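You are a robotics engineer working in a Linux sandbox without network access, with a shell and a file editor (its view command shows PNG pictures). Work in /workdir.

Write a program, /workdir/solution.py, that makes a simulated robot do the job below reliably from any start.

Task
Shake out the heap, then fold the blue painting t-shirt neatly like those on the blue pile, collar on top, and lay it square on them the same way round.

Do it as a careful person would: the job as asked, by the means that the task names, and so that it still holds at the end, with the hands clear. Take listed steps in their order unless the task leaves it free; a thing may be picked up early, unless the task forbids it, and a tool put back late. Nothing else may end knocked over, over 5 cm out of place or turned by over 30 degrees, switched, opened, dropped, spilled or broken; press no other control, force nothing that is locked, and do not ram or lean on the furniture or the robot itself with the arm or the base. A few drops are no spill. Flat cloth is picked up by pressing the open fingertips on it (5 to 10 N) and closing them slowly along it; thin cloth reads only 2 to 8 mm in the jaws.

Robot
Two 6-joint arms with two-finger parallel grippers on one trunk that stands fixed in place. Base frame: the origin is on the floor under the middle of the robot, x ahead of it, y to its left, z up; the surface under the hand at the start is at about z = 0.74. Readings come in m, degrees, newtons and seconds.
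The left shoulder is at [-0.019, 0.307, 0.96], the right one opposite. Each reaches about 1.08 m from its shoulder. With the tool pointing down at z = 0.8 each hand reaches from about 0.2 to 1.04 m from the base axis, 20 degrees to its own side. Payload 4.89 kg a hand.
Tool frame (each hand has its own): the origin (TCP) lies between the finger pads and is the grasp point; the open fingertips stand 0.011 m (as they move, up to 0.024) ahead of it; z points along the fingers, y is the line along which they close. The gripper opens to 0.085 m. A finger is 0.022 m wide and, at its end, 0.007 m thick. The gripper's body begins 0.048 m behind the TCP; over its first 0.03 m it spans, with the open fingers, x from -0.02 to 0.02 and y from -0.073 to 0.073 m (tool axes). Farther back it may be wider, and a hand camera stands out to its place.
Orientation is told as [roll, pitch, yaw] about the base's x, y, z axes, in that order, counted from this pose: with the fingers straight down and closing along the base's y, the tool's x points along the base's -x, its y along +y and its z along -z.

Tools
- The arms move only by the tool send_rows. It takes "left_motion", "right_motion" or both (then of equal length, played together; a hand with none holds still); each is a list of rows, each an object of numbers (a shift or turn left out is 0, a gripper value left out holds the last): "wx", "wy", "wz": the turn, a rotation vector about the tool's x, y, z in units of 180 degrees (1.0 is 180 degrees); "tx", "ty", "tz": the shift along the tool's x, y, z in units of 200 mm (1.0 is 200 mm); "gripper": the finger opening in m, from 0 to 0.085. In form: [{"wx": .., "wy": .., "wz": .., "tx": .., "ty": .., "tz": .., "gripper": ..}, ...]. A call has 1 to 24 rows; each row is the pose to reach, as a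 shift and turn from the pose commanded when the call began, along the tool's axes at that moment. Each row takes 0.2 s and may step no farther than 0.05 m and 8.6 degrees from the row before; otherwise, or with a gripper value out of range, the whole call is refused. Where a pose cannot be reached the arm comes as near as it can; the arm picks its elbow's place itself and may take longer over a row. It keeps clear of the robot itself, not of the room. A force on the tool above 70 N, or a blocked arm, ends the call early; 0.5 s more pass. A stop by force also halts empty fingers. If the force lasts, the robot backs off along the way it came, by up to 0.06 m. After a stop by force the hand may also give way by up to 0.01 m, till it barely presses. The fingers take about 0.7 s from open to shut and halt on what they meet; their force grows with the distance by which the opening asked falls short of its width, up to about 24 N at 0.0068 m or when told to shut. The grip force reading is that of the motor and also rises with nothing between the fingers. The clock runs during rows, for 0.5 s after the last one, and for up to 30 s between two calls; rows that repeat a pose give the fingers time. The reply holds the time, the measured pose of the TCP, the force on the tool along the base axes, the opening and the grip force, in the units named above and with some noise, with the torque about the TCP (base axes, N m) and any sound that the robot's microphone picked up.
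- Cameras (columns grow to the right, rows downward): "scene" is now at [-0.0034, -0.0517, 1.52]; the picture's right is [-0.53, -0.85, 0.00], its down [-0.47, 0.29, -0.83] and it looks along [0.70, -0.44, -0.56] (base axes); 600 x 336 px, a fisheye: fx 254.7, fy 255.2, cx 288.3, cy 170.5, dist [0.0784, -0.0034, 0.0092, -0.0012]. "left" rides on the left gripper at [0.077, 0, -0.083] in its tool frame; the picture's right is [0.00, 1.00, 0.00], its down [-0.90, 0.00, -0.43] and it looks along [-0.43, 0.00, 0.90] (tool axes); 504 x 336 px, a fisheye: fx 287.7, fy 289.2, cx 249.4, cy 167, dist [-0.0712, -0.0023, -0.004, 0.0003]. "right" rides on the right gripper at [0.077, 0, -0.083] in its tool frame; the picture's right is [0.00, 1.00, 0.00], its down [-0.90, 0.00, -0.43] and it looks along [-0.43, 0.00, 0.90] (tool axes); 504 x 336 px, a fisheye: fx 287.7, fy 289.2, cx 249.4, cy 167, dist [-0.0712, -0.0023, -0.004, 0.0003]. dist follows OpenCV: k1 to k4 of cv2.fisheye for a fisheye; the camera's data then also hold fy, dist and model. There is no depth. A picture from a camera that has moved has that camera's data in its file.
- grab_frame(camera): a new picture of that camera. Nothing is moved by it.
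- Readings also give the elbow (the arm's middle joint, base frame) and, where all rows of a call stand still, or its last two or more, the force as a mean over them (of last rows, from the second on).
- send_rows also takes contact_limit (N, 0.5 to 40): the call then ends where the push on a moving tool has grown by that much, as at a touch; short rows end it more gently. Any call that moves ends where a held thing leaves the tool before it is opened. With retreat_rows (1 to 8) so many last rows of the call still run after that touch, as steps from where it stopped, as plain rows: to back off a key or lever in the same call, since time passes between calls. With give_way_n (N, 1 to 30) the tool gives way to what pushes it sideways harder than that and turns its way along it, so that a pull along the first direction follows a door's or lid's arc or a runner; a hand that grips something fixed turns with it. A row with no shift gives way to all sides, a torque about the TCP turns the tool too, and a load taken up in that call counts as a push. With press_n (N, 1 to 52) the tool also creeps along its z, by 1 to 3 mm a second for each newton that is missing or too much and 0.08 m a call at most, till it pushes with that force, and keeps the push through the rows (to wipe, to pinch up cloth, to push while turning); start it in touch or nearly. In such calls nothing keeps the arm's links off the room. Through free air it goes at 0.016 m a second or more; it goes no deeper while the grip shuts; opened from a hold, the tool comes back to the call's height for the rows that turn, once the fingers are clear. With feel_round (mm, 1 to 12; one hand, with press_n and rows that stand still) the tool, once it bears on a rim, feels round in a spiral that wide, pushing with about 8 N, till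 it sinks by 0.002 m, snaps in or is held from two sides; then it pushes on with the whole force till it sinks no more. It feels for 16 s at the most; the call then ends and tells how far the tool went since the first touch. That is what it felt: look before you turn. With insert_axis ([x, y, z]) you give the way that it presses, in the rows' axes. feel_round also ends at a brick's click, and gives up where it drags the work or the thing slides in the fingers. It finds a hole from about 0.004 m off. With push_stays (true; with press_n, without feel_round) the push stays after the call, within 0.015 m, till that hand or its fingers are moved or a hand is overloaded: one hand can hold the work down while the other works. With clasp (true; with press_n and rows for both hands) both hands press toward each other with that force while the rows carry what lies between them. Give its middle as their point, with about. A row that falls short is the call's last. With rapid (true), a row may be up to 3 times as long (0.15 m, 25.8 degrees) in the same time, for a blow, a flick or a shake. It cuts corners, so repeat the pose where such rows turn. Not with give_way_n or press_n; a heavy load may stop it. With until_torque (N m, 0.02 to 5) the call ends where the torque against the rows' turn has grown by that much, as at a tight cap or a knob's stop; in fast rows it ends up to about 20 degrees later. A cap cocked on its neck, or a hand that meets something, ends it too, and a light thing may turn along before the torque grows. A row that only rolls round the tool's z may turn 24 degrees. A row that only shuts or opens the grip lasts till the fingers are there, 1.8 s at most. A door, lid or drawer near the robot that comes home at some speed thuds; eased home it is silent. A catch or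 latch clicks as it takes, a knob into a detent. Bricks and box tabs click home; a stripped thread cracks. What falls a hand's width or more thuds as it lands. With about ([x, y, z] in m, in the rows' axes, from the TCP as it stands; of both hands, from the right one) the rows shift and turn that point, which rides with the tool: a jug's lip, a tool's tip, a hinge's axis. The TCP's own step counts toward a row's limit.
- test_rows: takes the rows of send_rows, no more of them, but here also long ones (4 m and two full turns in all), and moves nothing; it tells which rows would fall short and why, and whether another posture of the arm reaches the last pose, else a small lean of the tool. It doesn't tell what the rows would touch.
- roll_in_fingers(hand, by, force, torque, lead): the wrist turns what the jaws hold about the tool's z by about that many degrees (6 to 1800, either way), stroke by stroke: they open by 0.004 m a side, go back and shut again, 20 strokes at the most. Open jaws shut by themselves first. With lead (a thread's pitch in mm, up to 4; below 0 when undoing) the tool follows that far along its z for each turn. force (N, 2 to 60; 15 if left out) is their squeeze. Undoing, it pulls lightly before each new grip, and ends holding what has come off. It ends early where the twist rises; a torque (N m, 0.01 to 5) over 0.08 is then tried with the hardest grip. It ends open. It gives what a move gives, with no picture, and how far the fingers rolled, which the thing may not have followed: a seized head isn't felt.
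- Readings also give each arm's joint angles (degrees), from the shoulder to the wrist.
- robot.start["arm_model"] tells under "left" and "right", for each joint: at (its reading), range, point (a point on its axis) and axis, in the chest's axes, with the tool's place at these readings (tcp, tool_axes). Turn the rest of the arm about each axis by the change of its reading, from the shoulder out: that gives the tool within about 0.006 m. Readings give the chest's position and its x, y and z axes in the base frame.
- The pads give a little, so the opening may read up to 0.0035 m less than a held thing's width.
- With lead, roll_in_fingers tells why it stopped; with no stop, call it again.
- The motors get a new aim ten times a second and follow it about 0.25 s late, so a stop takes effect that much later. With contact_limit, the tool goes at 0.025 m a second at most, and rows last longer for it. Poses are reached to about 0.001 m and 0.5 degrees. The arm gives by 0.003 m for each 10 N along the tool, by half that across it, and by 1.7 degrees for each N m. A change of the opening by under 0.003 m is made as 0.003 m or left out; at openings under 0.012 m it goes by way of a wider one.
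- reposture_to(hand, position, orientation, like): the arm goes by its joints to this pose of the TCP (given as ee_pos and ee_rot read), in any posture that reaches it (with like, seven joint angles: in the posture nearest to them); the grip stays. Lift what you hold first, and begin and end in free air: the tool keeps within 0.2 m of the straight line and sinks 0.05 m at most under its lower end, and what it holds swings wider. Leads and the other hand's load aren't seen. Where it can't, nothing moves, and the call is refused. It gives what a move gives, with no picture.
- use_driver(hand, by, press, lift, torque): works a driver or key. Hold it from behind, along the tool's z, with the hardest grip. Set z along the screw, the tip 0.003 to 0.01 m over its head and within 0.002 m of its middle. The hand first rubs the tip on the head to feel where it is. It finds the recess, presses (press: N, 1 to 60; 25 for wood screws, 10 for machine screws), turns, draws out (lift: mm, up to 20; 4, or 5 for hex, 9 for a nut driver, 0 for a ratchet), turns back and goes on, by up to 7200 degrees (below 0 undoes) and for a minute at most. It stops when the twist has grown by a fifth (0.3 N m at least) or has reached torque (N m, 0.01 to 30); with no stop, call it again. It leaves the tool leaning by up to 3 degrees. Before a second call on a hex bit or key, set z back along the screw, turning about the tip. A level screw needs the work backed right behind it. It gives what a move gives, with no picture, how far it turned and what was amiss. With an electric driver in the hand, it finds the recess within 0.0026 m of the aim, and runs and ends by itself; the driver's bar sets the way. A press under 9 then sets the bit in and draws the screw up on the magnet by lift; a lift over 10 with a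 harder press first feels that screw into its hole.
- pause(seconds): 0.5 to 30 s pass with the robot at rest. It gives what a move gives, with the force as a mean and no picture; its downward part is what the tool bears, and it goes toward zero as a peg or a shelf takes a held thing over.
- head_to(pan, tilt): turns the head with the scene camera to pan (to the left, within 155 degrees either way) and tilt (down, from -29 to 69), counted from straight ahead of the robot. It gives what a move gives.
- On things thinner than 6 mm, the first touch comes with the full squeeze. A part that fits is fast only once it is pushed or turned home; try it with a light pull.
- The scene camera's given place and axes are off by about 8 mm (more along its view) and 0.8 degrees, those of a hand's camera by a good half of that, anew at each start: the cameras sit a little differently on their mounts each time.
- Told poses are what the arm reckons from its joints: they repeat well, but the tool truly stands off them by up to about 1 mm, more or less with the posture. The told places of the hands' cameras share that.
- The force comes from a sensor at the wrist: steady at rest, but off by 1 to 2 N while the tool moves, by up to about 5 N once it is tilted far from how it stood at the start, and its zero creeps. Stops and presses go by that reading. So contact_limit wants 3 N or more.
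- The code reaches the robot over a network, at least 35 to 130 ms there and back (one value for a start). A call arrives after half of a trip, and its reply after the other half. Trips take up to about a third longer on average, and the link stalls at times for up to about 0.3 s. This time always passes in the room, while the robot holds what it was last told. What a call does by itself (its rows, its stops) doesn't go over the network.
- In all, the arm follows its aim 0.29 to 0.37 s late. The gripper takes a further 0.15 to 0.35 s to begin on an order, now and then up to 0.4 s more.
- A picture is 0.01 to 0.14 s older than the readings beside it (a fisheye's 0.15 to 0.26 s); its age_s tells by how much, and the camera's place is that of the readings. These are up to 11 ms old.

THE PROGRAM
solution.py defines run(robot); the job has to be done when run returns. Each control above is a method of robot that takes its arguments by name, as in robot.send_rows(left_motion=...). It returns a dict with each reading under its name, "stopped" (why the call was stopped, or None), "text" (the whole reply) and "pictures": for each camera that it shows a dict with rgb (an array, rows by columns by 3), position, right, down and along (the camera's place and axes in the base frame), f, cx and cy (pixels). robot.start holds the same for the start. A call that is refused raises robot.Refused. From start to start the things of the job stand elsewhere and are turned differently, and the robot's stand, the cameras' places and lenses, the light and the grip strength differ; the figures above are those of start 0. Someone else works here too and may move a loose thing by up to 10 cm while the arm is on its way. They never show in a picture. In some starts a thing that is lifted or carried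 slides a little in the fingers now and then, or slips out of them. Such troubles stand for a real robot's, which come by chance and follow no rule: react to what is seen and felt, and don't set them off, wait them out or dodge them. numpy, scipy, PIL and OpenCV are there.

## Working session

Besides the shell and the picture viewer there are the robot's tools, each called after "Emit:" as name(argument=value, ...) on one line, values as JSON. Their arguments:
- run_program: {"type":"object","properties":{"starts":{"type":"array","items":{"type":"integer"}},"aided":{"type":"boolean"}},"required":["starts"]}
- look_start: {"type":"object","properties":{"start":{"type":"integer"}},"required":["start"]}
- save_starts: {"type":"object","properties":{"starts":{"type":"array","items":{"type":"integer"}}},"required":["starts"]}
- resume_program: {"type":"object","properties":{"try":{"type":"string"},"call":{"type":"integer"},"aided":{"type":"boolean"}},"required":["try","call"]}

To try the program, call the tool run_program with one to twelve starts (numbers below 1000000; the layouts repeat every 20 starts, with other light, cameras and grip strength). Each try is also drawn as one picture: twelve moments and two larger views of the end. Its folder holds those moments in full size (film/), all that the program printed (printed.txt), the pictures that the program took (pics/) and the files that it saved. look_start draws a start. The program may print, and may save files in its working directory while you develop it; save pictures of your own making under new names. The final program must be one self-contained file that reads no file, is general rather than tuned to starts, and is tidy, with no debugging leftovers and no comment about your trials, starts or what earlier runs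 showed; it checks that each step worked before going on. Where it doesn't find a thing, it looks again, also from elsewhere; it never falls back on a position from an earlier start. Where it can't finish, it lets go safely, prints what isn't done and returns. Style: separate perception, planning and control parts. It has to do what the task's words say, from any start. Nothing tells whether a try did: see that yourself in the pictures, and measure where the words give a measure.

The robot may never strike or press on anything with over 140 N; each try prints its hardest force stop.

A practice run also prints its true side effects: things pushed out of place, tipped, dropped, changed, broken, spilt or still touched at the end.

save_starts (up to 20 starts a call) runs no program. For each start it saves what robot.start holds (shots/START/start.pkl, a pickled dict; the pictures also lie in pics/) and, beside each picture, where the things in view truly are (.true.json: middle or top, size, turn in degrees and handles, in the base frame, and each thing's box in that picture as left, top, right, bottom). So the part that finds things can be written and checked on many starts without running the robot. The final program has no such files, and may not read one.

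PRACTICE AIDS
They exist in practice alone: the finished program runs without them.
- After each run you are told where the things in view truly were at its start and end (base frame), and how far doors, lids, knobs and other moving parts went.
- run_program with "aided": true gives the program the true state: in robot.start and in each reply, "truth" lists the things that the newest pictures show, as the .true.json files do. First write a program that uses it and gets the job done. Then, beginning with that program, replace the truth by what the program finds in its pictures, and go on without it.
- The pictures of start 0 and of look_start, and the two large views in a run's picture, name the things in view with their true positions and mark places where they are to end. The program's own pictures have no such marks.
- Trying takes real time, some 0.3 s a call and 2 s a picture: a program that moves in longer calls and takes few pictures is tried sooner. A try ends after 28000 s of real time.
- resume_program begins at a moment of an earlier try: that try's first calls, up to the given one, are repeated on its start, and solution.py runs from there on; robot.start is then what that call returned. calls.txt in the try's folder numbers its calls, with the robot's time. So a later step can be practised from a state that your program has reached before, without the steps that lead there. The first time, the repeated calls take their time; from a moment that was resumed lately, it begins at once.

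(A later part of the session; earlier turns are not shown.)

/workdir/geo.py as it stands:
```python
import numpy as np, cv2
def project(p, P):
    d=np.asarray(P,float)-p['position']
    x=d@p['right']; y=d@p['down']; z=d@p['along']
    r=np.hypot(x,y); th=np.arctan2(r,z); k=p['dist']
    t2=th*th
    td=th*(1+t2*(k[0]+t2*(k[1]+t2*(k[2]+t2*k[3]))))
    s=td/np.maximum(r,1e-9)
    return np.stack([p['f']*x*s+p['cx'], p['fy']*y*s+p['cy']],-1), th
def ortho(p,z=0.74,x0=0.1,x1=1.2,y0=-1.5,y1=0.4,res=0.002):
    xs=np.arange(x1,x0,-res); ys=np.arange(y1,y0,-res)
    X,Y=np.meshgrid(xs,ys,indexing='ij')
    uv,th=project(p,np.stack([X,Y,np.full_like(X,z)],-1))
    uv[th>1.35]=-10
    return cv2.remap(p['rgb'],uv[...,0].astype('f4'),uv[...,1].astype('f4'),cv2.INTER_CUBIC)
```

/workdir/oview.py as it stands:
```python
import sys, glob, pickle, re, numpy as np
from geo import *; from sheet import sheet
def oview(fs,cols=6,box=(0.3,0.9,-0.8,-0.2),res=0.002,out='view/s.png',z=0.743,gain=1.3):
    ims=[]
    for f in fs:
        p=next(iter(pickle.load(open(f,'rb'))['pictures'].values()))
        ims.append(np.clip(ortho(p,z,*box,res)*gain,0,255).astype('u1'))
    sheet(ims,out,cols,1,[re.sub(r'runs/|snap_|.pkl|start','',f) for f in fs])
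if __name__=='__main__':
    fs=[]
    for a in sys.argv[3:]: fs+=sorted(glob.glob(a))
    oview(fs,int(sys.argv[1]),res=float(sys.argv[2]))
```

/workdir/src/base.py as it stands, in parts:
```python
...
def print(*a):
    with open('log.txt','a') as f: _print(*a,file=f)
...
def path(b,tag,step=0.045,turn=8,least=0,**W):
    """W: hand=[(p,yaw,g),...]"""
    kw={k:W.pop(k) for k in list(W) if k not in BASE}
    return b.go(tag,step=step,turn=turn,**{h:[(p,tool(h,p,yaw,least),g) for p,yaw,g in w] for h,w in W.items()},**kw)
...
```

Emit:
run_program(starts=[0,1,2,3,5,6,9,18,4,11,13,16], aided=true)

```text
start 0: the program ran to its end; ended at 37 s after 15 calls; force stops 0; side effects: none; picture: runs/011_start0/film.png
truly, at the start (base frame, m): blue painting t-shirt middle [0.592, -0.39, 0.772], its own corners (two of the hem, then the upper outer ends) [[0.671, -0.384, 0.741], [0.599, -0.393, 0.741], [0.543, -0.291, 0.741], [0.647, -0.466, 0.741]], the middle of its top edge [0.508, -0.366, 0.745], 20% lying open; folded blue t-shirt middle [0.705, -0.018, 0.771], turned -97.0 degrees; folded blue t-shirt middle [0.715, -0.022, 0.75], turned -99.0 degrees
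truly, at the end (base frame, m): blue painting t-shirt middle [0.773, -0.499, 0.752], its own corners (two of the hem, then the upper outer ends) [[0.647, -0.551, 0.744], [0.659, -0.451, 0.746], [0.733, -0.332, 0.756], [0.797, -0.704, 0.753]], the middle of its top edge [0.9, -0.497, 0.75], 50% lying open; folded blue t-shirt middle [0.705, -0.018, 0.771], turned -97.0 degrees; folded blue t-shirt middle [0.715, -0.022, 0.75], turned -99.0 degrees

start 1: the program ran to its end; ended at 101 s after 47 calls; force stops 0; side effects: none; picture: runs/011_start1/film.png
truly, at the start (base frame, m): blue painting t-shirt middle [0.592, -0.39, 0.772], its own corners (two of the hem, then the upper outer ends) [[0.671, -0.384, 0.741], [0.599, -0.393, 0.741], [0.543, -0.291, 0.741], [0.647, -0.466, 0.741]], the middle of its top edge [0.508, -0.366, 0.745], 20% lying open; folded blue t-shirt middle [0.811, -0.124, 0.771], turned -88.0 degrees; folded blue t-shirt middle [0.821, -0.119, 0.75], turned -90.0 degrees
truly, at the end (base frame, m): blue painting t-shirt middle [0.662, -0.482, 0.751], its own corners (two of the hem, then the upper outer ends) [[0.476, -0.526, 0.754], [0.5, -0.549, 0.768], [0.687, -0.489, 0.756], [0.673, -0.45, 0.77]], the middle of its top edge [0.868, -0.5, 0.745], 38% lying open

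start 2: the program ran to its end; ended at 33 s after 15 calls; force stops 0; side effects: none; picture: runs/011_start2/film.png
truly, at the start (base frame, m): blue painting t-shirt middle [0.592, -0.39, 0.772], its own corners (two of the hem, then the upper outer ends) [[0.671, -0.384, 0.741], [0.599, -0.393, 0.741], [0.543, -0.291, 0.741], [0.647, -0.466, 0.741]], the middle of its top edge [0.508, -0.366, 0.745], 20% lying open
truly, at the end (base frame, m): blue painting t-shirt middle [0.829, -0.467, 0.753], its own corners (two of the hem, then the upper outer ends) [[0.682, -0.545, 0.743], [0.68, -0.435, 0.742], [0.781, -0.293, 0.763], [0.812, -0.634, 0.756]], the middle of its top edge [0.858, -0.453, 0.771], 38% lying open; folded blue t-shirt middle [0.788, -0.062, 0.771], turned -79.0 degrees

start 3: the program ran to its end; ended at 34 s after 15 calls; force stops 0; side effects: none; picture: runs/011_start3/film.png
truly, at the start (base frame, m): blue painting t-shirt middle [0.592, -0.39, 0.772], its own corners (two of the hem, then the upper outer ends) [[0.671, -0.384, 0.741], [0.599, -0.393, 0.741], [0.543, -0.291, 0.741], [0.647, -0.466, 0.741]], the middle of its top edge [0.508, -0.366, 0.745], 20% lying open; folded blue t-shirt middle [0.727, -0.118, 0.771], turned -80.0 degrees; folded blue t-shirt middle [0.739, -0.106, 0.75], turned -83.0 degrees
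truly, at the end (base frame, m): blue painting t-shirt middle [0.834, -0.469, 0.754], its own corners (two of the hem, then the upper outer ends) [[0.681, -0.5, 0.742], [0.682, -0.424, 0.742], [0.767, -0.32, 0.749], [0.844, -0.648, 0.756]], the middle of its top edge [0.864, -0.459, 0.775], 38% lying open; folded blue t-shirt middle [0.727, -0.118, 0.771], turned -80.0 degrees; folded blue t-shirt middle [0.739, -0.106, 0.75], turned -83.0 degrees

start 5: the program ran to its end; ended at 90 s after 47 calls; force stops 0; side effects: none; picture: runs/011_start5/film.png
truly, at the start (base frame, m): blue painting t-shirt middle [0.592, -0.39, 0.772], its own corners (two of the hem, then the upper outer ends) [[0.671, -0.384, 0.741], [0.599, -0.393, 0.741], [0.543, -0.291, 0.741], [0.647, -0.466, 0.741]], the middle of its top edge [0.508, -0.366, 0.745], 20% lying open
truly, at the end (base frame, m): blue painting t-shirt middle [0.672, -0.509, 0.749], its own corners (two of the hem, then the upper outer ends) [[0.46, -0.551, 0.754], [0.515, -0.551, 0.766], [0.7, -0.504, 0.763], [0.654, -0.553, 0.769]], the middle of its top edge [0.857, -0.494, 0.749], 45% lying open; folded blue t-shirt middle [0.75, -0.061, 0.771], turned -84.0 degrees; folded blue t-shirt middle [0.762, -0.053, 0.75], turned -87.0 degrees

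start 6: the program ran to its end; ended at 31 s after 12 calls; force stops 0; side effects: none; picture: runs/011_start6/film.png
truly, at the start (base frame, m): blue painting t-shirt middle [0.592, -0.39, 0.772], its own corners (two of the hem, then the upper outer ends) [[0.671, -0.384, 0.741], [0.599, -0.393, 0.741], [0.543, -0.291, 0.741], [0.647, -0.466, 0.741]], the middle of its top edge [0.508, -0.366, 0.745], 20% lying open; folded blue t-shirt middle [0.794, -0.119, 0.771], turned -87.0 degrees; folded blue t-shirt middle [0.806, -0.114, 0.75], turned -89.0 degrees
truly, at the end (base frame, m): blue painting t-shirt middle [0.854, -0.503, 0.748], its own corners (two of the hem, then the upper outer ends) [[0.689, -0.626, 0.742], [0.686, -0.35, 0.742], [0.89, -0.286, 0.745], [0.914, -0.699, 0.757]], the middle of its top edge [0.833, -0.494, 0.746], 61% lying open; folded blue t-shirt middle [0.794, -0.119, 0.771], turned -87.0 degrees

start 9: the program ran to its end; ended at 80 s after 47 calls; force stops 0; side effects: none; picture: runs/011_start9/film.png
truly, at the start (base frame, m): blue painting t-shirt middle [0.598, -0.369, 0.772], its own corners (two of the hem, then the upper outer ends) [[0.519, -0.376, 0.741], [0.591, -0.367, 0.741], [0.647, -0.468, 0.741], [0.543, -0.294, 0.741]], the middle of its top edge [0.682, -0.394, 0.745], 20% lying open; folded blue t-shirt middle [0.659, -0.066, 0.771], turned -79.0 degrees
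truly, at the end (base frame, m): blue painting t-shirt middle [0.624, -0.459, 0.75], its own corners (two of the hem, then the upper outer ends) [[0.421, -0.463, 0.75], [0.434, -0.555, 0.761], [0.665, -0.48, 0.754], [0.696, -0.487, 0.764]], the middle of its top edge [0.817, -0.419, 0.742], 50% lying open; folded blue t-shirt middle [0.659, -0.066, 0.771], turned -79.0 degrees; folded blue t-shirt middle [0.669, -0.054, 0.75], turned -82.0 degrees

start 18: the program ran to its end; ended at 37 s after 15 calls; force stops 0; side effects: none; picture: runs/011_start18/film.png
truly, at the start (base frame, m): blue painting t-shirt middle [0.598, -0.369, 0.772], its own corners (two of the hem, then the upper outer ends) [[0.519, -0.376, 0.741], [0.591, -0.367, 0.741], [0.647, -0.468, 0.741], [0.543, -0.294, 0.741]], the middle of its top edge [0.682, -0.394, 0.745], 20% lying open; folded blue t-shirt middle [0.695, -0.127, 0.771], turned -79.0 degrees; folded blue t-shirt middle [0.706, -0.115, 0.75], turned -81.0 degrees
truly, at the end (base frame, m): blue painting t-shirt middle [0.725, -0.426, 0.75], its own corners (two of the hem, then the upper outer ends) [[0.588, -0.268, 0.742], [0.579, -0.582, 0.745], [0.747, -0.638, 0.741], [0.738, -0.221, 0.75]], the middle of its top edge [0.793, -0.425, 0.742], 53% lying open; folded blue t-shirt middle [0.695, -0.127, 0.771], turned -79.0 degrees; folded blue t-shirt middle [0.706, -0.115, 0.75], turned -81.0 degrees

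start 4: the program ran to its end; ended at 95 s after 48 calls; force stops 0; side effects: none; picture: runs/011_start4/film.png
truly, at the start (base frame, m): blue painting t-shirt middle [0.598, -0.369, 0.772], its own corners (two of the hem, then the upper outer ends) [[0.519, -0.376, 0.741], [0.591, -0.367, 0.741], [0.647, -0.468, 0.741], [0.543, -0.294, 0.741]], the middle of its top edge [0.682, -0.394, 0.745], 20% lying open; folded blue t-shirt middle [0.663, -0.058, 0.771], turned -105.0 degrees; folded blue t-shirt middle [0.672, -0.058, 0.75], turned -108.0 degrees
truly, at the end (base frame, m): blue painting t-shirt middle [0.668, -0.48, 0.75], its own corners (two of the hem, then the upper outer ends) [[0.852, -0.337, 0.76], [0.842, -0.421, 0.763], [0.57, -0.523, 0.76], [0.625, -0.442, 0.757]], the middle of its top edge [0.471, -0.519, 0.745], 49% lying open; folded blue t-shirt middle [0.663, -0.058, 0.771], turned -105.0 degrees; folded blue t-shirt middle [0.672, -0.058, 0.75], turned -108.0 degrees

start 11: the program ran to its end; ended at 113 s after 48 calls; force stops 0; side effects: none; picture: runs/011_start11/film.png
truly, at the start (base frame, m): blue painting t-shirt middle [0.598, -0.369, 0.772], its own corners (two of the hem, then the upper outer ends) [[0.519, -0.376, 0.741], [0.591, -0.367, 0.741], [0.647, -0.468, 0.741], [0.543, -0.294, 0.741]], the middle of its top edge [0.682, -0.394, 0.745], 20% lying open; folded blue t-shirt middle [0.662, -0.036, 0.771], turned -95.0 degrees; folded blue t-shirt middle [0.672, -0.038, 0.75], turned -98.0 degrees
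truly, at the end (base frame, m): blue painting t-shirt middle [0.676, -0.486, 0.749], its own corners (two of the hem, then the upper outer ends) [[0.893, -0.348, 0.761], [0.819, -0.411, 0.757], [0.541, -0.58, 0.754], [0.667, -0.487, 0.752]], the middle of its top edge [0.472, -0.473, 0.742], 54% lying open; folded blue t-shirt middle [0.662, -0.036, 0.771], turned -95.0 degrees; folded blue t-shirt middle [0.672, -0.038, 0.75], turned -98.0 degrees

start 13: the program ran to its end; ended at 87 s after 48 calls; force stops 0; side effects: none; picture: runs/011_start13/film.png
truly, at the start (base frame, m): blue painting t-shirt middle [0.598, -0.369, 0.772], its own corners (two of the hem, then the upper outer ends) [[0.519, -0.376, 0.741], [0.591, -0.367, 0.741], [0.647, -0.468, 0.741], [0.543, -0.294, 0.741]], the middle of its top edge [0.682, -0.394, 0.745], 20% lying open; folded blue t-shirt middle [0.655, -0.052, 0.771], turned -97.0 degrees; folded blue t-shirt middle [0.664, -0.056, 0.75], turned -100.0 degrees
truly, at the end (base frame, m): blue painting t-shirt middle [0.63, -0.478, 0.753], its own corners (two of the hem, then the upper outer ends) [[0.831, -0.432, 0.766], [0.761, -0.469, 0.763], [0.53, -0.469, 0.763], [0.634, -0.522, 0.776]], the middle of its top edge [0.442, -0.452, 0.742], 37% lying open; folded blue t-shirt middle [0.655, -0.052, 0.771], turned -97.0 degrees; folded blue t-shirt middle [0.664, -0.056, 0.75], turned -100.0 degrees

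start 16: the program ran to its end; ended at 103 s after 48 calls; force stops 0; side effects: none; picture: runs/011_start16/film.png
truly, at the start (base frame, m): blue painting t-shirt middle [0.598, -0.369, 0.772], its own corners (two of the hem, then the upper outer ends) [[0.519, -0.376, 0.741], [0.591, -0.367, 0.741], [0.647, -0.468, 0.741], [0.543, -0.294, 0.741]], the middle of its top edge [0.682, -0.394, 0.745], 20% lying open; folded blue t-shirt middle [0.781, -0.004, 0.771], turned -91.0 degrees; folded blue t-shirt middle [0.791, -0.001, 0.75], turned -93.0 degrees
truly, at the end (base frame, m): blue painting t-shirt middle [0.64, -0.469, 0.752], its own corners (two of the hem, then the upper outer ends) [[0.838, -0.424, 0.772], [0.757, -0.439, 0.765], [0.528, -0.475, 0.75], [0.611, -0.542, 0.781]], the middle of its top edge [0.448, -0.466, 0.742], 39% lying open; folded blue t-shirt middle [0.781, -0.004, 0.771], turned -91.0 degrees
```

```bash
cd /workdir; cat > logs.py <<'E'
import sys,re,glob
for d in sorted(glob.glob(f'runs/{sys.argv[1]}*')):
    L=open(d+'/log.txt').read().splitlines(); out=[]; tp=0
    for l in L:
        m=re.match(r'\[([\d.]+)s/(\d+)\] (\w+)',l)
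        if m:
            t=float(m[1])
            if m[3]=='press': out.append(f"{t-tp:.1f}s:"+','.join(f'{float(a)*1000:.1f}/{float(b):.0f}' for a,b in re.findall(r'g([\d.]+) ([\d.]+)',l) if float(a)<0.03))
            if 'stop: None' not in l: out.append('STOP '+l[:150])
            tp=t; real=m[2]
        elif 'reach' in l or 'short' in l: out.append(l[:200])
        elif l.startswith('flat'): out.append(str([round(float(x),3) for x in re.findall(r'\((-?[\d.e-]+)\)',l)]))
    print(d[5:],L[0],tp,real,*out)
E
python3 logs.py 011; python3 - <<'E'
import os
from oview import *
O=[0,1,2,3,5,6,9,18,4,11,13,16]
fs=[f'runs/011_start{k}/snap_b_right.pkl' for k in O]+[f for k in O for f in [f'runs/011_start{k}/snap_d_right.pkl'] if os.path.exists(f)]
oview(fs,6,box=(0.33,0.93,-0.8,-0.2))
E
```

```text
011_start0 start 0 0 36.7 328 5.9s:2.7/24,7.3/2 6.0s:3.5/6 [-0.05, 0.0, 0.05, 0.0, 0.177, 0.059, -0.184, 0.167, 0.033, 0.245]
011_start1 start 1 1 100.7 700 8.7s:3.2/26,6.5/3 12.8s:2.1/27 [-0.157, 0.0, 0.157, 0.0, 0.182, 0.254, -0.226, 0.297, -0.005, 0.418] 2.9s:2.5/28 3.6s:2.1/27 3.7s:3.6/27 3.1s:1.5/28
011_start11 start 11 9 112.6 788 3.9s:3.2/41,3.2/41 13.2s:2.1/26,3.2/41 [-0.146, 0.0, 0.146, 0.0, 0.121, 0.327, -0.175, 0.257, -0.004, 0.395] 7.5s:6.3/6 3.7s:2.1/41 8.6s:6.1/16 3.4s:2.3/40
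011_start13 start 13 10 87.1 671 3.0s:3.1/45,3.6/46 2.0s:1.6/45,1.6/45 [-0.149, -0.0, 0.149, -0.0, 0.224, 0.319, -0.218, 0.272, -0.011, 0.413] 2.0s:2.3/45 1.7s:2.3/45 2.1s:1.6/45 2.8s:2.9/45
011_start16 start 16 11 103.2 747 9.2s:5.1/5,6.5/3 3.4s:1.9/26,1.9/20 [-0.151, 0.0, 0.151, 0.0, 0.212, 0.307, -0.213, 0.299, -0.007, 0.422] 8.1s:5.9/4 4.0s:3.2/26 3.0s:2.4/26 2.9s:2.7/26
011_start18 start 18 7 37.1 439 3.1s:3.2/28,3.2/31 8.8s:8.4/6,5.6/26 [-0.157, 0.0, 0.157, 0.0, 0.208, 0.17, -0.208, 0.149, -0.006, 0.209]
011_start2 start 2 2 33.0 296 1.7s:2.7/35,3.2/35 3.5s:4.3/35 [-0.055, -0.0, 0.055, -0.0, 0.195, 0.104, -0.146, 0.128, 0.034, 0.178]
011_start3 start 3 3 33.5 366 3.4s:2.9/35,3.2/34 3.2s:4.7/25 [-0.038, 0.0, 0.038, 0.0, 0.143, 0.084, -0.184, 0.165, 0.005, 0.182]
011_start4 start 4 8 95.0 638 6.0s:4.8/6,3.2/26 6.0s:2.0/26,4.8/8 [-0.142, -0.0, 0.142, -0.0, 0.138, 0.33, -0.16, 0.289, 0.028, 0.411] 3.0s:2.8/22 1.8s:2.8/26 2.5s:5.6/18 1.8s:2.8/25
011_start5 start 5 4 90.4 652 6.0s:2.7/37,5.3/4 5.9s:2.7/9 [-0.152, 0.0, 0.152, 0.0, 0.18, 0.244, -0.158, 0.228, 0.014, 0.387] 5.9s:3.6/9 1.8s:2.0/37 5.9s:6.5/7 1.7s:1.5/37
011_start6 start 6 5 30.6 343 8.2s:2.7/41,4.8/4 [-0.138, -0.0, 0.138, 0.0, 0.2, 0.205, -0.213, 0.224, -0.008, 0.145]
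011_start9 start 9 6 79.5 626 5.9s:4.7/5,4.3/7 2.3s:1.6/42,2.3/43 [-0.157, 0.0, 0.157, 0.0, 0.19, 0.262, -0.221, 0.308, 0.008, 0.403] 1.7s:1.6/43 1.7s:2.7/44 1.9s:2.3/43 1.7s:2.7/42
```

View /workdir/view/s.png

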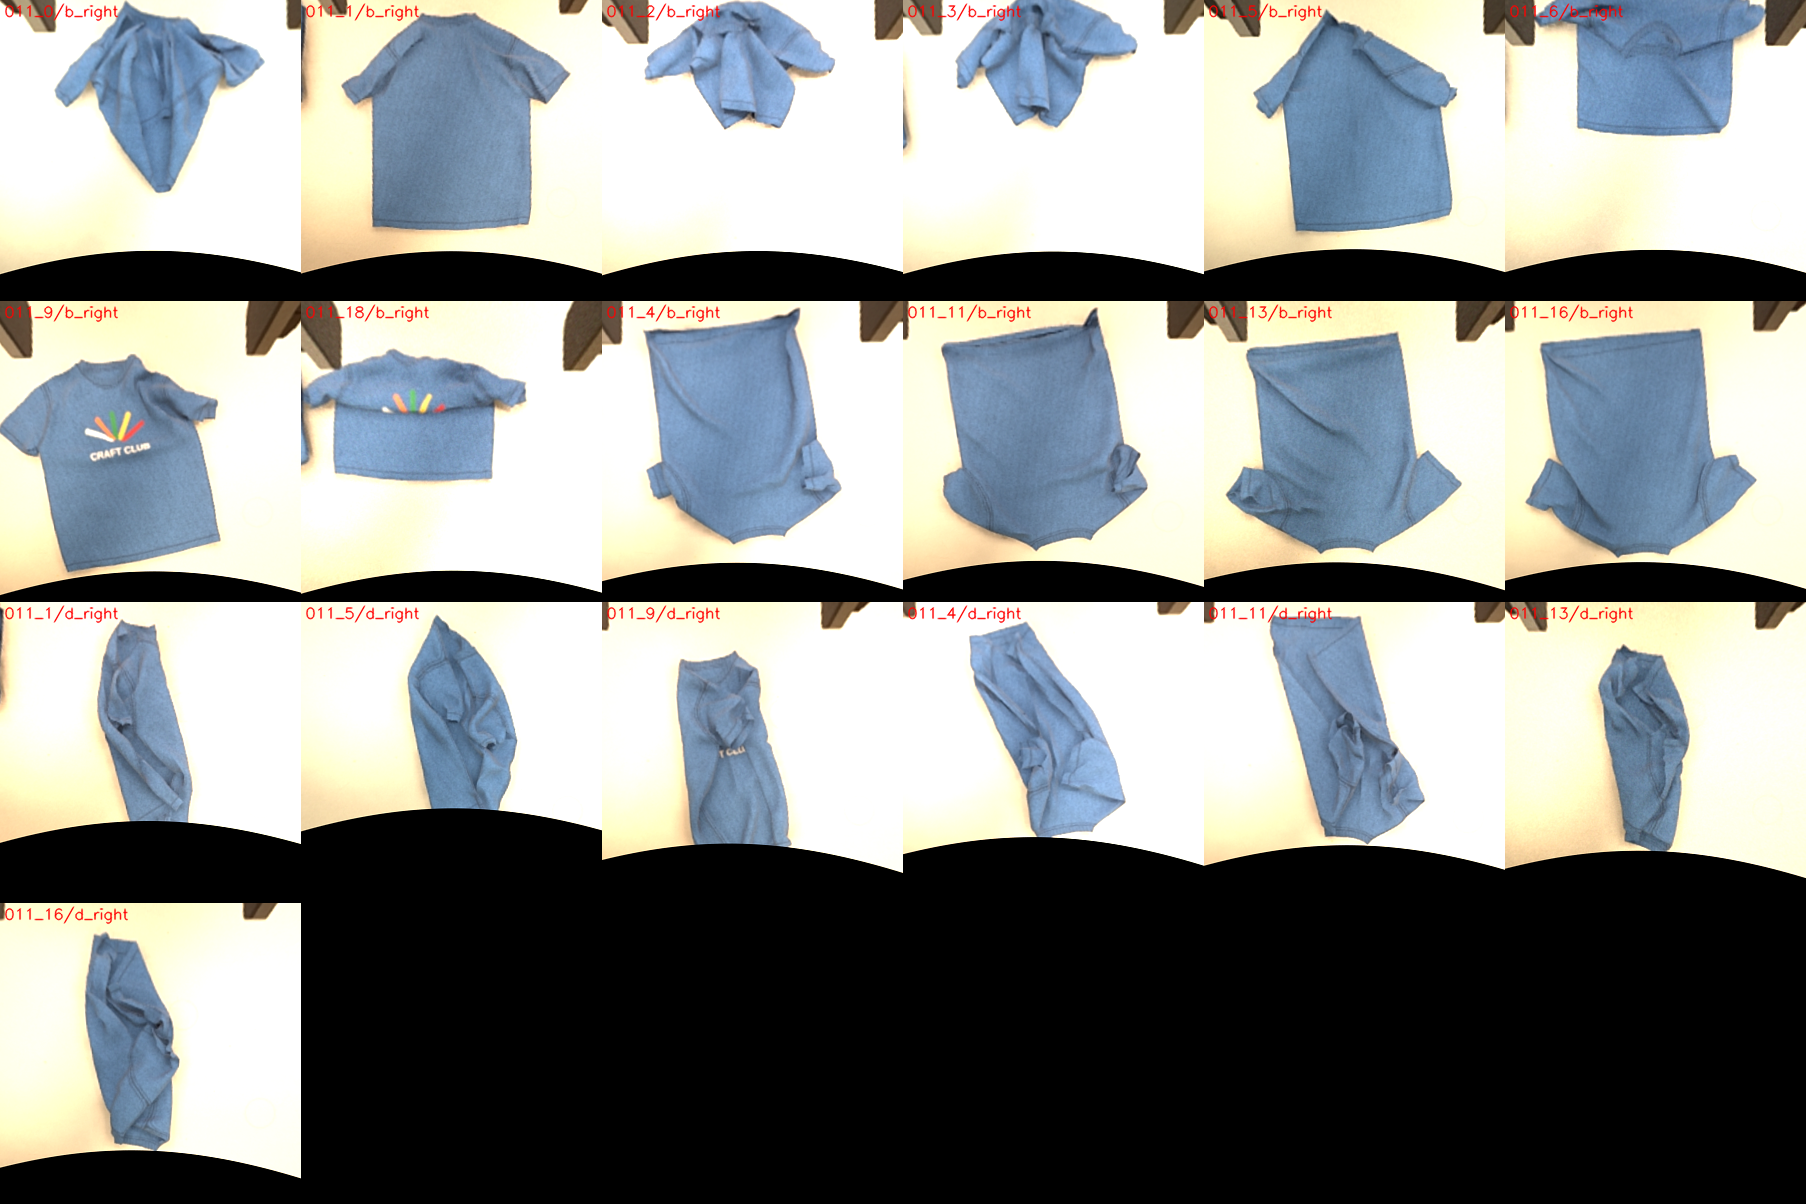

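```bash
cd /workdir && ls && cat src/base.py && cat e.py
```

```text
e.py
geo.py
ident.py
kin.py
logs.py
m.py
mock.py
oview.py
pics
runs
sheet.py
shots
solution.py
src
start0
tri.py
view
import time, pickle
import numpy as np, cv2
from scipy.spatial.transform import Rotation as Rot

DOWN = np.diag([-1.0, 1.0, -1.0])
TABLE = 0.74
def ori(roll=0, pitch=0, yaw=0):
    return Rot.from_euler('xyz', [roll, pitch, yaw], degrees=True).as_matrix() @ DOWN
def frame(z, y):
    z=np.array(z,float); z/=np.linalg.norm(z); y=np.array(y,float); y-=z*(y@z); y/=np.linalg.norm(y)
    return np.stack([np.cross(y,z),y,z],1)

_print=print
def print(*a):
    with open('log.txt','a') as f: _print(*a,file=f)
class Bot:
    def __init__(s, robot):
        s.r = robot; s.last = robot.start; s.n=0; s.t0=time.time()
    def pose(s, h):
        return np.array(s.last[h+'_ee_pos']), ori(*s.last[h+'_ee_rot'])
    def note(s, rep, tag=''):
        s.last = rep
        print(f"[{rep['time_s']:.1f}s/{time.time()-s.t0:.0f}]", tag, 'stop:',rep['stopped'], *[f"{h[0]}: {rep[h+'_ee_pos']} {rep[h+'_ee_rot']} F{rep[h+'_wrist_force']} g{rep[h+'_finger_gap']} {rep[h+'_gripper_force']}" for h in ('left','right')], list(rep.get('pictures',{})))
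        ex={k:v for k,v in rep.items() if not (k in ('stopped','text','pictures','truth','time_s','chest position','chest axes','head pan, tilt') or 'joints allow' in k or k.split('_',1)[-1] in ('ee_pos','ee_rot','wrist_force','moment','finger_gap','gripper_force','elbow','joint angles'))}
        if ex: print('     EXTRA',ex, rep['left_joint angles'], rep['right_joint angles'])
        if 'truth' in rep:
            for t in (rep['truth']['things'] if isinstance(rep['truth'],dict) else rep['truth']):
                if 'painting' in t['name']: print('     own',t['own_corners'],'neck',t['neck'],'open',t['lies_open'],'top',t['top_z'], {k:v for k,v in t.items() if k not in ('name','centre','corners','top_z','own_corners','lies_open','neck','box')})
        return rep
    def rows(s, h, poses):
        p0,R0 = s.pose(h); out=[]
        for p,R,g in poses:
            t=R0.T@(np.array(p)-p0)/0.2; w=Rot.from_matrix(R0.T@R).as_rotvec()/np.pi
            row=dict(tx=float(t[0]),ty=float(t[1]),tz=float(t[2]),wx=float(w[0]),wy=float(w[1]),wz=float(w[2]))
            if g is not None: row['gripper']=float(g)
            out.append(row)
        return out
    def play(s, tag='', left=None, right=None, **kw):
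        n=len(left or right)
        for i in range(0,n,24):
            a={h+'_motion':s.rows(h,P[i:i+24]) for h,P in (('left',left),('right',right)) if P}
            rep=s.note(s.r.send_rows(**a,**kw),tag)
            if rep['stopped']: break
        return rep
    def go(s, tag='', left=None, right=None, step=0.04, turn=8.0, **kw):
        """each: list of waypoints (p,R,g) or one"""
        W={h:(w if isinstance(w,list) else [w]) for h,w in (('left',left),('right',right)) if w is not None}
        cur={h:s.pose(h) for h in W}; P={h:[] for h in W}
        for k in range(len(next(iter(W.values())))):
            n=1; seg={}
            for h in W:
                p,R,g=W[h][k]; p0,R0=cur[h]
                p=p0 if p is None else np.array(p,float); R=R0 if R is None else R
                w=Rot.from_matrix(R0.T@R).as_rotvec(); seg[h]=(p0,R0,p,w,g); cur[h]=(p,R)
                n=max(n,int(np.ceil(np.linalg.norm(p-p0)/step)),int(np.ceil(np.degrees(np.linalg.norm(w))/turn)))
            for h,(p0,R0,p,w,g) in seg.items():
                P[h]+=[(p0+(p-p0)*i/n,R0@Rot.from_rotvec(w*i/n).as_matrix(),g) for i in range(1,n+1)]
        return s.play(tag,**P,**kw)
    def grip(s, **g):
        return s.note(s.r.send_rows(**{h+'_motion':[{'gripper':v}] for h,v in g.items()}),'grip')
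    def snap(s, cam, name=None):
        rep=s.r.grab_frame(camera=cam); p=rep['pictures'][cam]
        s.n+=1
        pickle.dump(rep,open(f'snap_{name or s.n}_{cam}.pkl','wb'))
        return p
STARTS=[[0.4205, -0.5288, 1.0613], [0.4528, -0.5085, 1.055], [0.3382, -0.4999, 1.0824], [0.4233, -0.6439, 1.0675], [0.506, -0.5686, 1.0777], [0.4202, -0.5981, 1.0645], [0.5199, -0.5713, 1.0413], [0.5004, -0.6189, 1.1113], [0.4502, -0.6249, 1.0178], [0.4454, -0.5945, 1.0321], [0.3625, -0.5436, 1.07], [0.369, -0.5216, 1.0715], [0.4022, -0.4545, 1.034], [0.473, -0.5247, 1.0318], [0.3393, -0.5174, 1.0256], [0.4059, -0.5656, 1.063], [0.4299, -0.5626, 1.0106], [0.3663, -0.5486, 1.0808], [0.4152, -0.5858, 1.0324], [0.4141, -0.4803, 1.0353]]
def which(robot):
    return int(np.argmin(np.linalg.norm(np.array(STARTS)-robot.start['right_ee_pos'],axis=1)))
def truth(b):
    T=b.last['truth']; T=T['things'] if isinstance(T,dict) else T
    return [t for t in T if 'painting' in t['name']][0]

def rpy(R):
    return [float(a) for a in Rot.from_matrix(R@DOWN.T).as_euler('xyz',degrees=True)]
def pinch(b, w=0.04, z=0.7655, hover=0.05, **G):
    """G: hand=(xy,R)"""
    b.go('hover',step=0.1,turn=20,rapid=True,**{h:([p[0],p[1],z+hover],R,w) for h,(p,R) in G.items()})
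    b.go('down',step=0.03,**{h:([p[0],p[1],z],R,w) for h,(p,R) in G.items()})
    P={h:b.pose(h) for h in G}
    return b.play('press',press_n=7,**{h:[(p,R,w)]*1+[(p,R,g) for g in (w*.75,w*.5,w*.25,0.0,0)] for h,(p,R) in P.items()})
def lean(dirn,deg,R):
    d=np.array([dirn[0],dirn[1],0.]); d/=np.linalg.norm(d)
    return Rot.from_rotvec(np.cross([0,0,-1],d)*np.radians(deg)).as_matrix()@R
BASE={'left':np.array([0.06,0.42]),'right':np.array([0.06,-0.42])}
def need_lean(h,p,lim=0.80):
    r=np.linalg.norm(np.array(p[:2])-BASE[h]); a=np.radians(np.arange(0,90,1.0))
    d=np.hypot(np.sqrt(r*r-0.134**2)-0.242*np.sin(a)-0.1*np.cos(a), p[2]+0.242*np.cos(a)-0.1*np.sin(a)-0.96)
    ok=np.nonzero(d<=lim)[0]
    return float(ok[0]) if len(ok) else float(np.argmin(d))
def outward(h,p):
    v=np.array(p[:2])-BASE[h]; r=np.linalg.norm(v)
    return np.degrees(np.arctan2(v[1],v[0])+np.arcsin(0.134/r)*(1 if h=='left' else -1))
def tool(h,p,yaw,least=0):
    o=np.radians(outward(h,p))
    return lean([np.cos(o),np.sin(o)],max(least,need_lean(h,p)),ori(0,0,yaw))
def path(b,tag,step=0.045,turn=8,least=0,**W):
    """W: hand=[(p,yaw,g),...]"""
    kw={k:W.pop(k) for k in list(W) if k not in BASE}
    return b.go(tag,step=step,turn=turn,**{h:[(p,tool(h,p,yaw,least),g) for p,yaw,g in w] for h,w in W.items()},**kw)
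def pinch2(b,w=0.04,hover=0.07,z=0.0,force=7,**G):
    P={}
    for h,(p,yaw) in G.items():
        tip=np.array([p[0],p[1],0.742+z]); R=tool(h,tip+[0,0,0.02],yaw)
        P[h]=(tip-R[:,2]*0.0225+[0,0,0.011*abs(R[2,0])+(w/2+0.007)*abs(R[2,1])],R)
    b.go('hover',step=0.12,turn=22,rapid=True,**{h:(p+[0,0,hover],R,w) for h,(p,R) in P.items()})
    b.go('down',step=0.03,**{h:[(p+[0,0,0.012],R,w),(p,R,w)] for h,(p,R) in P.items()})
    P={h:b.pose(h) for h in G}
    return b.play('press',press_n=force,**{h:[(p,R,w)]*1+[(p,R,g) for g in (w*.75,w*.5,w*.25,0.0,0)] for h,(p,R) in P.items()})
def shake2(b,v,n=2,hands=('left','right')):
    P={h:b.pose(h) for h in hands}; v=np.array(v,float)
    b.play('shake',rapid=True,**{h:[(p+v,R,None),(p,R,None)]*n+[(p,R,None)] for h,(p,R) in P.items()})
def tipd(g): return 0.024-(0.057-np.sqrt(0.057**2-(g/2-0.005)**2))
def pinch3(b,w=0.04,hover=0.07,z=0.0,force=7,mode=0,via=None,**G):
    P={}
    for h,(p,yaw) in G.items():
        tip=np.array([p[0],p[1],0.7415+z]); R=tool(h,tip+[0,0,0.02],yaw)
        P[h]=(tip-R[:,2]*(tipd(w) if force else 0.024)+[0,0,0.011*abs(R[2,0])+(w/2+0.007)*abs(R[2,1])],R)
    b.go('hover',step=0.12,turn=22,rapid=True,**{h:(p+[0,0,hover],R,w) for h,(p,R) in P.items()})
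    b.go('down',step=0.04,**{h:[(p+[0,0,0.01],R,w),(p,R,w)] for h,(p,R) in P.items()})
    P={h:b.pose(h) for h in G}; kw=dict(press_n=force) if force else {}
    if mode==0: return b.play('press',**kw,**{h:[(p,R,w),(p,R,0.0)] for h,(p,R) in P.items()})
    gs=[w,w*.8,w*.6,w*.4,w*.2,0,0,0]
    return b.play('press',**kw,**{h:[(p+R[:,0]*0.0006*(i%2),R,g) for i,g in enumerate(gs)] for h,(p,R) in P.items()})
def wrap(a,c=0,m=180): return (a-c+m/2)%m-m/2+c
def heading(v): return np.degrees(np.arctan2(v[1],v[0]))
def at(p,z): return np.array([p[0],p[1],z])
def look(b,name,c=(0.58,-0.5),left=False,g=0.085):
    W={}
    for h in (['left','right'] if left else ['right']):
        p,R=b.pose(h); e=[0.5,-0.05,1.1] if h=='left' else [c[0]-0.04,c[1],1.15]
        W[h]=[(p+[0,0,0.06],R,None),(e,ori(),g)]
    b.go('look',step=0.12,turn=22,rapid=True,**W); b.snap('right',name)
def shirt_frame(b):
    t=truth(b); own=np.array(t['own_corners']); o=(own[0]+own[1])[:2]/2; u=(own[1]-own[0])[:2]; u/=np.linalg.norm(u)
    v=np.array([-u[1],u[0]]); v*=np.sign(v@(np.array(t['neck'][:2])-o)); return o,u,v,own,np.array(t['neck'])
def stage1(b,mode=0,tent=False):
    own=np.array(truth(b)['own_corners']); t1=own[2][1]>own[3][1]
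    if t1: L=([0.545,-0.293],-40); R=([0.648,-0.477],75)
    else:  L=([0.543,-0.284],-80); R=([0.646,-0.467],-40)
    pinch3(b,w=0.035,hover=0.13,left=L,right=R,mode=mode)
    yl,yr=L[1]-20,R[1]-20
    d=np.array([0.1,-0.995,0]); half=0.218
    C=[np.array([0.5,-0.42,1.12]),np.array([0.37,-0.46,1.10]),np.array([0.43,-0.49,1.02])]
    C+=[np.array([0.60,-0.50,0.885]),np.array([0.575,-0.50,0.86]),np.array([0.52,-0.50,0.785])] if tent else [np.array([0.68,-0.50,0.785])]
    path(b,'lay',left=[([*L[0],0.9],L[1],None)]+[(c-d*half,yl,None) for c in C],right=[([*R[0],0.9],R[1],None)]+[(c+d*half,yr,None) for c in C])
    b.grip(left=0.04,right=0.04)
    look(b,'a',left=True)
def foldpt(b,p,q,yaw,height,mode,w=0.035,h='right',zend=0.772):
    pinch3(b,w=w,hover=0.05,mode=mode,**{h:(p,yaw)})
    p=np.array(p[:2]); q=np.array(q[:2])
    path(b,'fold',step=0.035,**{h:[(at(p+(q-p)*s,0.765+height*f),yaw,None) for s,f in ((0.15,0.55),(0.4,1),(0.65,1),(0.9,0.5))]+[(at(q,zend),yaw,None)]})
    b.grip(**{h:0.03})
    P,R=b.pose(h); b.go('up',**{h:(P+[0,0,0.05],R,None)},step=0.05)
ORDER=[0,1,2,3,5,6,9,18,4,11,13,16]
def run(robot):
    b=Bot(robot); k=which(robot); j=ORDER.index(k); print('start',k,j); mode=j%2
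    stage1(b,mode,tent=j in (6,7))
    o,u,v,own,neck=shirt_frame(b); yv=wrap(heading(v)-90); yu=wrap(heading(u)-90)
    if j<6:
        n=neck[:2]+v*0.005
        if j==5:
            path(b,'to',right=[(at(n,0.83),yu,0.0),(at(n,0.768),yu,0.0)])
            b.go('drag',right=(at(n+v*0.24,0.766),None,None),step=0.03,press_n=3)
        else:
            if j==0: pinch3(b,w=0.03,right=(n,yv),mode=0)
            if j==1: pinch3(b,w=0.03,right=(n,yv),force=0,z=0.002,mode=1)
            if j==2: pinch3(b,w=0.04,right=(n,yu),force=0,z=0.002,mode=0)
            if j==3: pinch3(b,w=0.04,right=(n,yu),force=0,z=0.0005,mode=1)
            if j==4: pinch3(b,w=0.05,right=(n+v*0.01,yv),force=0,z=0.004,mode=0)
            y=yu if j in (2,3) else yv
            path(b,'unfold',step=0.035,right=[(at(n+v*0.04,0.82),y,None),(at(n+v*0.13,0.87),y,None),(at(n+v*0.22,0.83),y,None),(at(n+v*0.28,0.775),y,None)])
            b.grip(right=0.04)
        look(b,'b',c=(0.62,-0.5))
    elif j<8:
        s=np.sign(u[1]); n=neck[:2]-v*0.012
        a,c=n+u*s*0.09,n-u*s*0.09
        pinch3(b,w=0.04,left=(a,wrap(yv,-60)),right=(c,wrap(yv,60)),mode=mode)
        m=np.array([0.76,-0.42]); 
        path(b,'drag',left=[(at(a,0.86),wrap(yv,-60),None),(at(m+u*s*0.09,0.80),wrap(yv,-60),None),(at(m+u*s*0.09+v*0.02,0.775),wrap(yv,-60),None)],right=[(at(c,0.86),wrap(yv,60),None),(at(m-u*s*0.09,0.80),wrap(yv,60),None),(at(m-u*s*0.09+v*0.02,0.775),wrap(yv,60),None)])
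        b.grip(left=0.04,right=0.04); look(b,'b',left=True)
    else:
        a,c=(own[1],own[0]) if own[1][1]>own[0][1] else (own[0],own[1])
        hy=wrap(heading(c-a)+90); yl=hy-[45,90][j//2%2]; yr=hy+[45,90][j//2%2]
        pinch3(b,left=(a,yl),right=(c,yr),hover=0.1,mode=mode)
        half=np.linalg.norm(a-c)/2+[0,0.004][j%2]; d=np.array([0.15,-0.989,0]); yl+=8-hy; yr+=8-hy
        C=[np.array([0.52,-0.48,1.0]),np.array([0.45,-0.45,1.26]),np.array([0.33,-0.46,1.235]),np.array([0.41,-0.49,1.17]),np.array([0.60,-0.49,1.02]),np.array([0.83,-0.43,0.78])]
        path(b,'lay',left=[(c-d*half,yl,None) for c in C],right=[(c+d*half,yr,None) for c in C])
        b.grip(left=0.04,right=0.04); look(b,'b',left=True,c=(0.6,-0.47))
    o,u,v,own,neck=shirt_frame(b); print('flat',[((p[:2]-o)@u,(p[:2]-o)@v) for p in list(own)+[neck]])
    if (neck[:2]-o)@v<0.38: return
    yv=wrap(heading(v)-90); yu=wrap(heading(u)-90)
    for side in (0,1):
        for idx in ([2+side,side] if (j//2)%2==0 else [side,2+side]):
            p=np.array(truth(b)['own_corners'][idx][:2]); s=(p-o)@u
            if abs(s)<0.11: continue
            q=p-u*2*(s-np.sign(s)*0.085)
            foldpt(b,p,q,yu if j%3==0 else yv,0.6*(abs(s)-0.085),mode)
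            b.snap('right',f'n{side}{idx}')
        look(b,'cd'[side],c=o+v*0.22)
```

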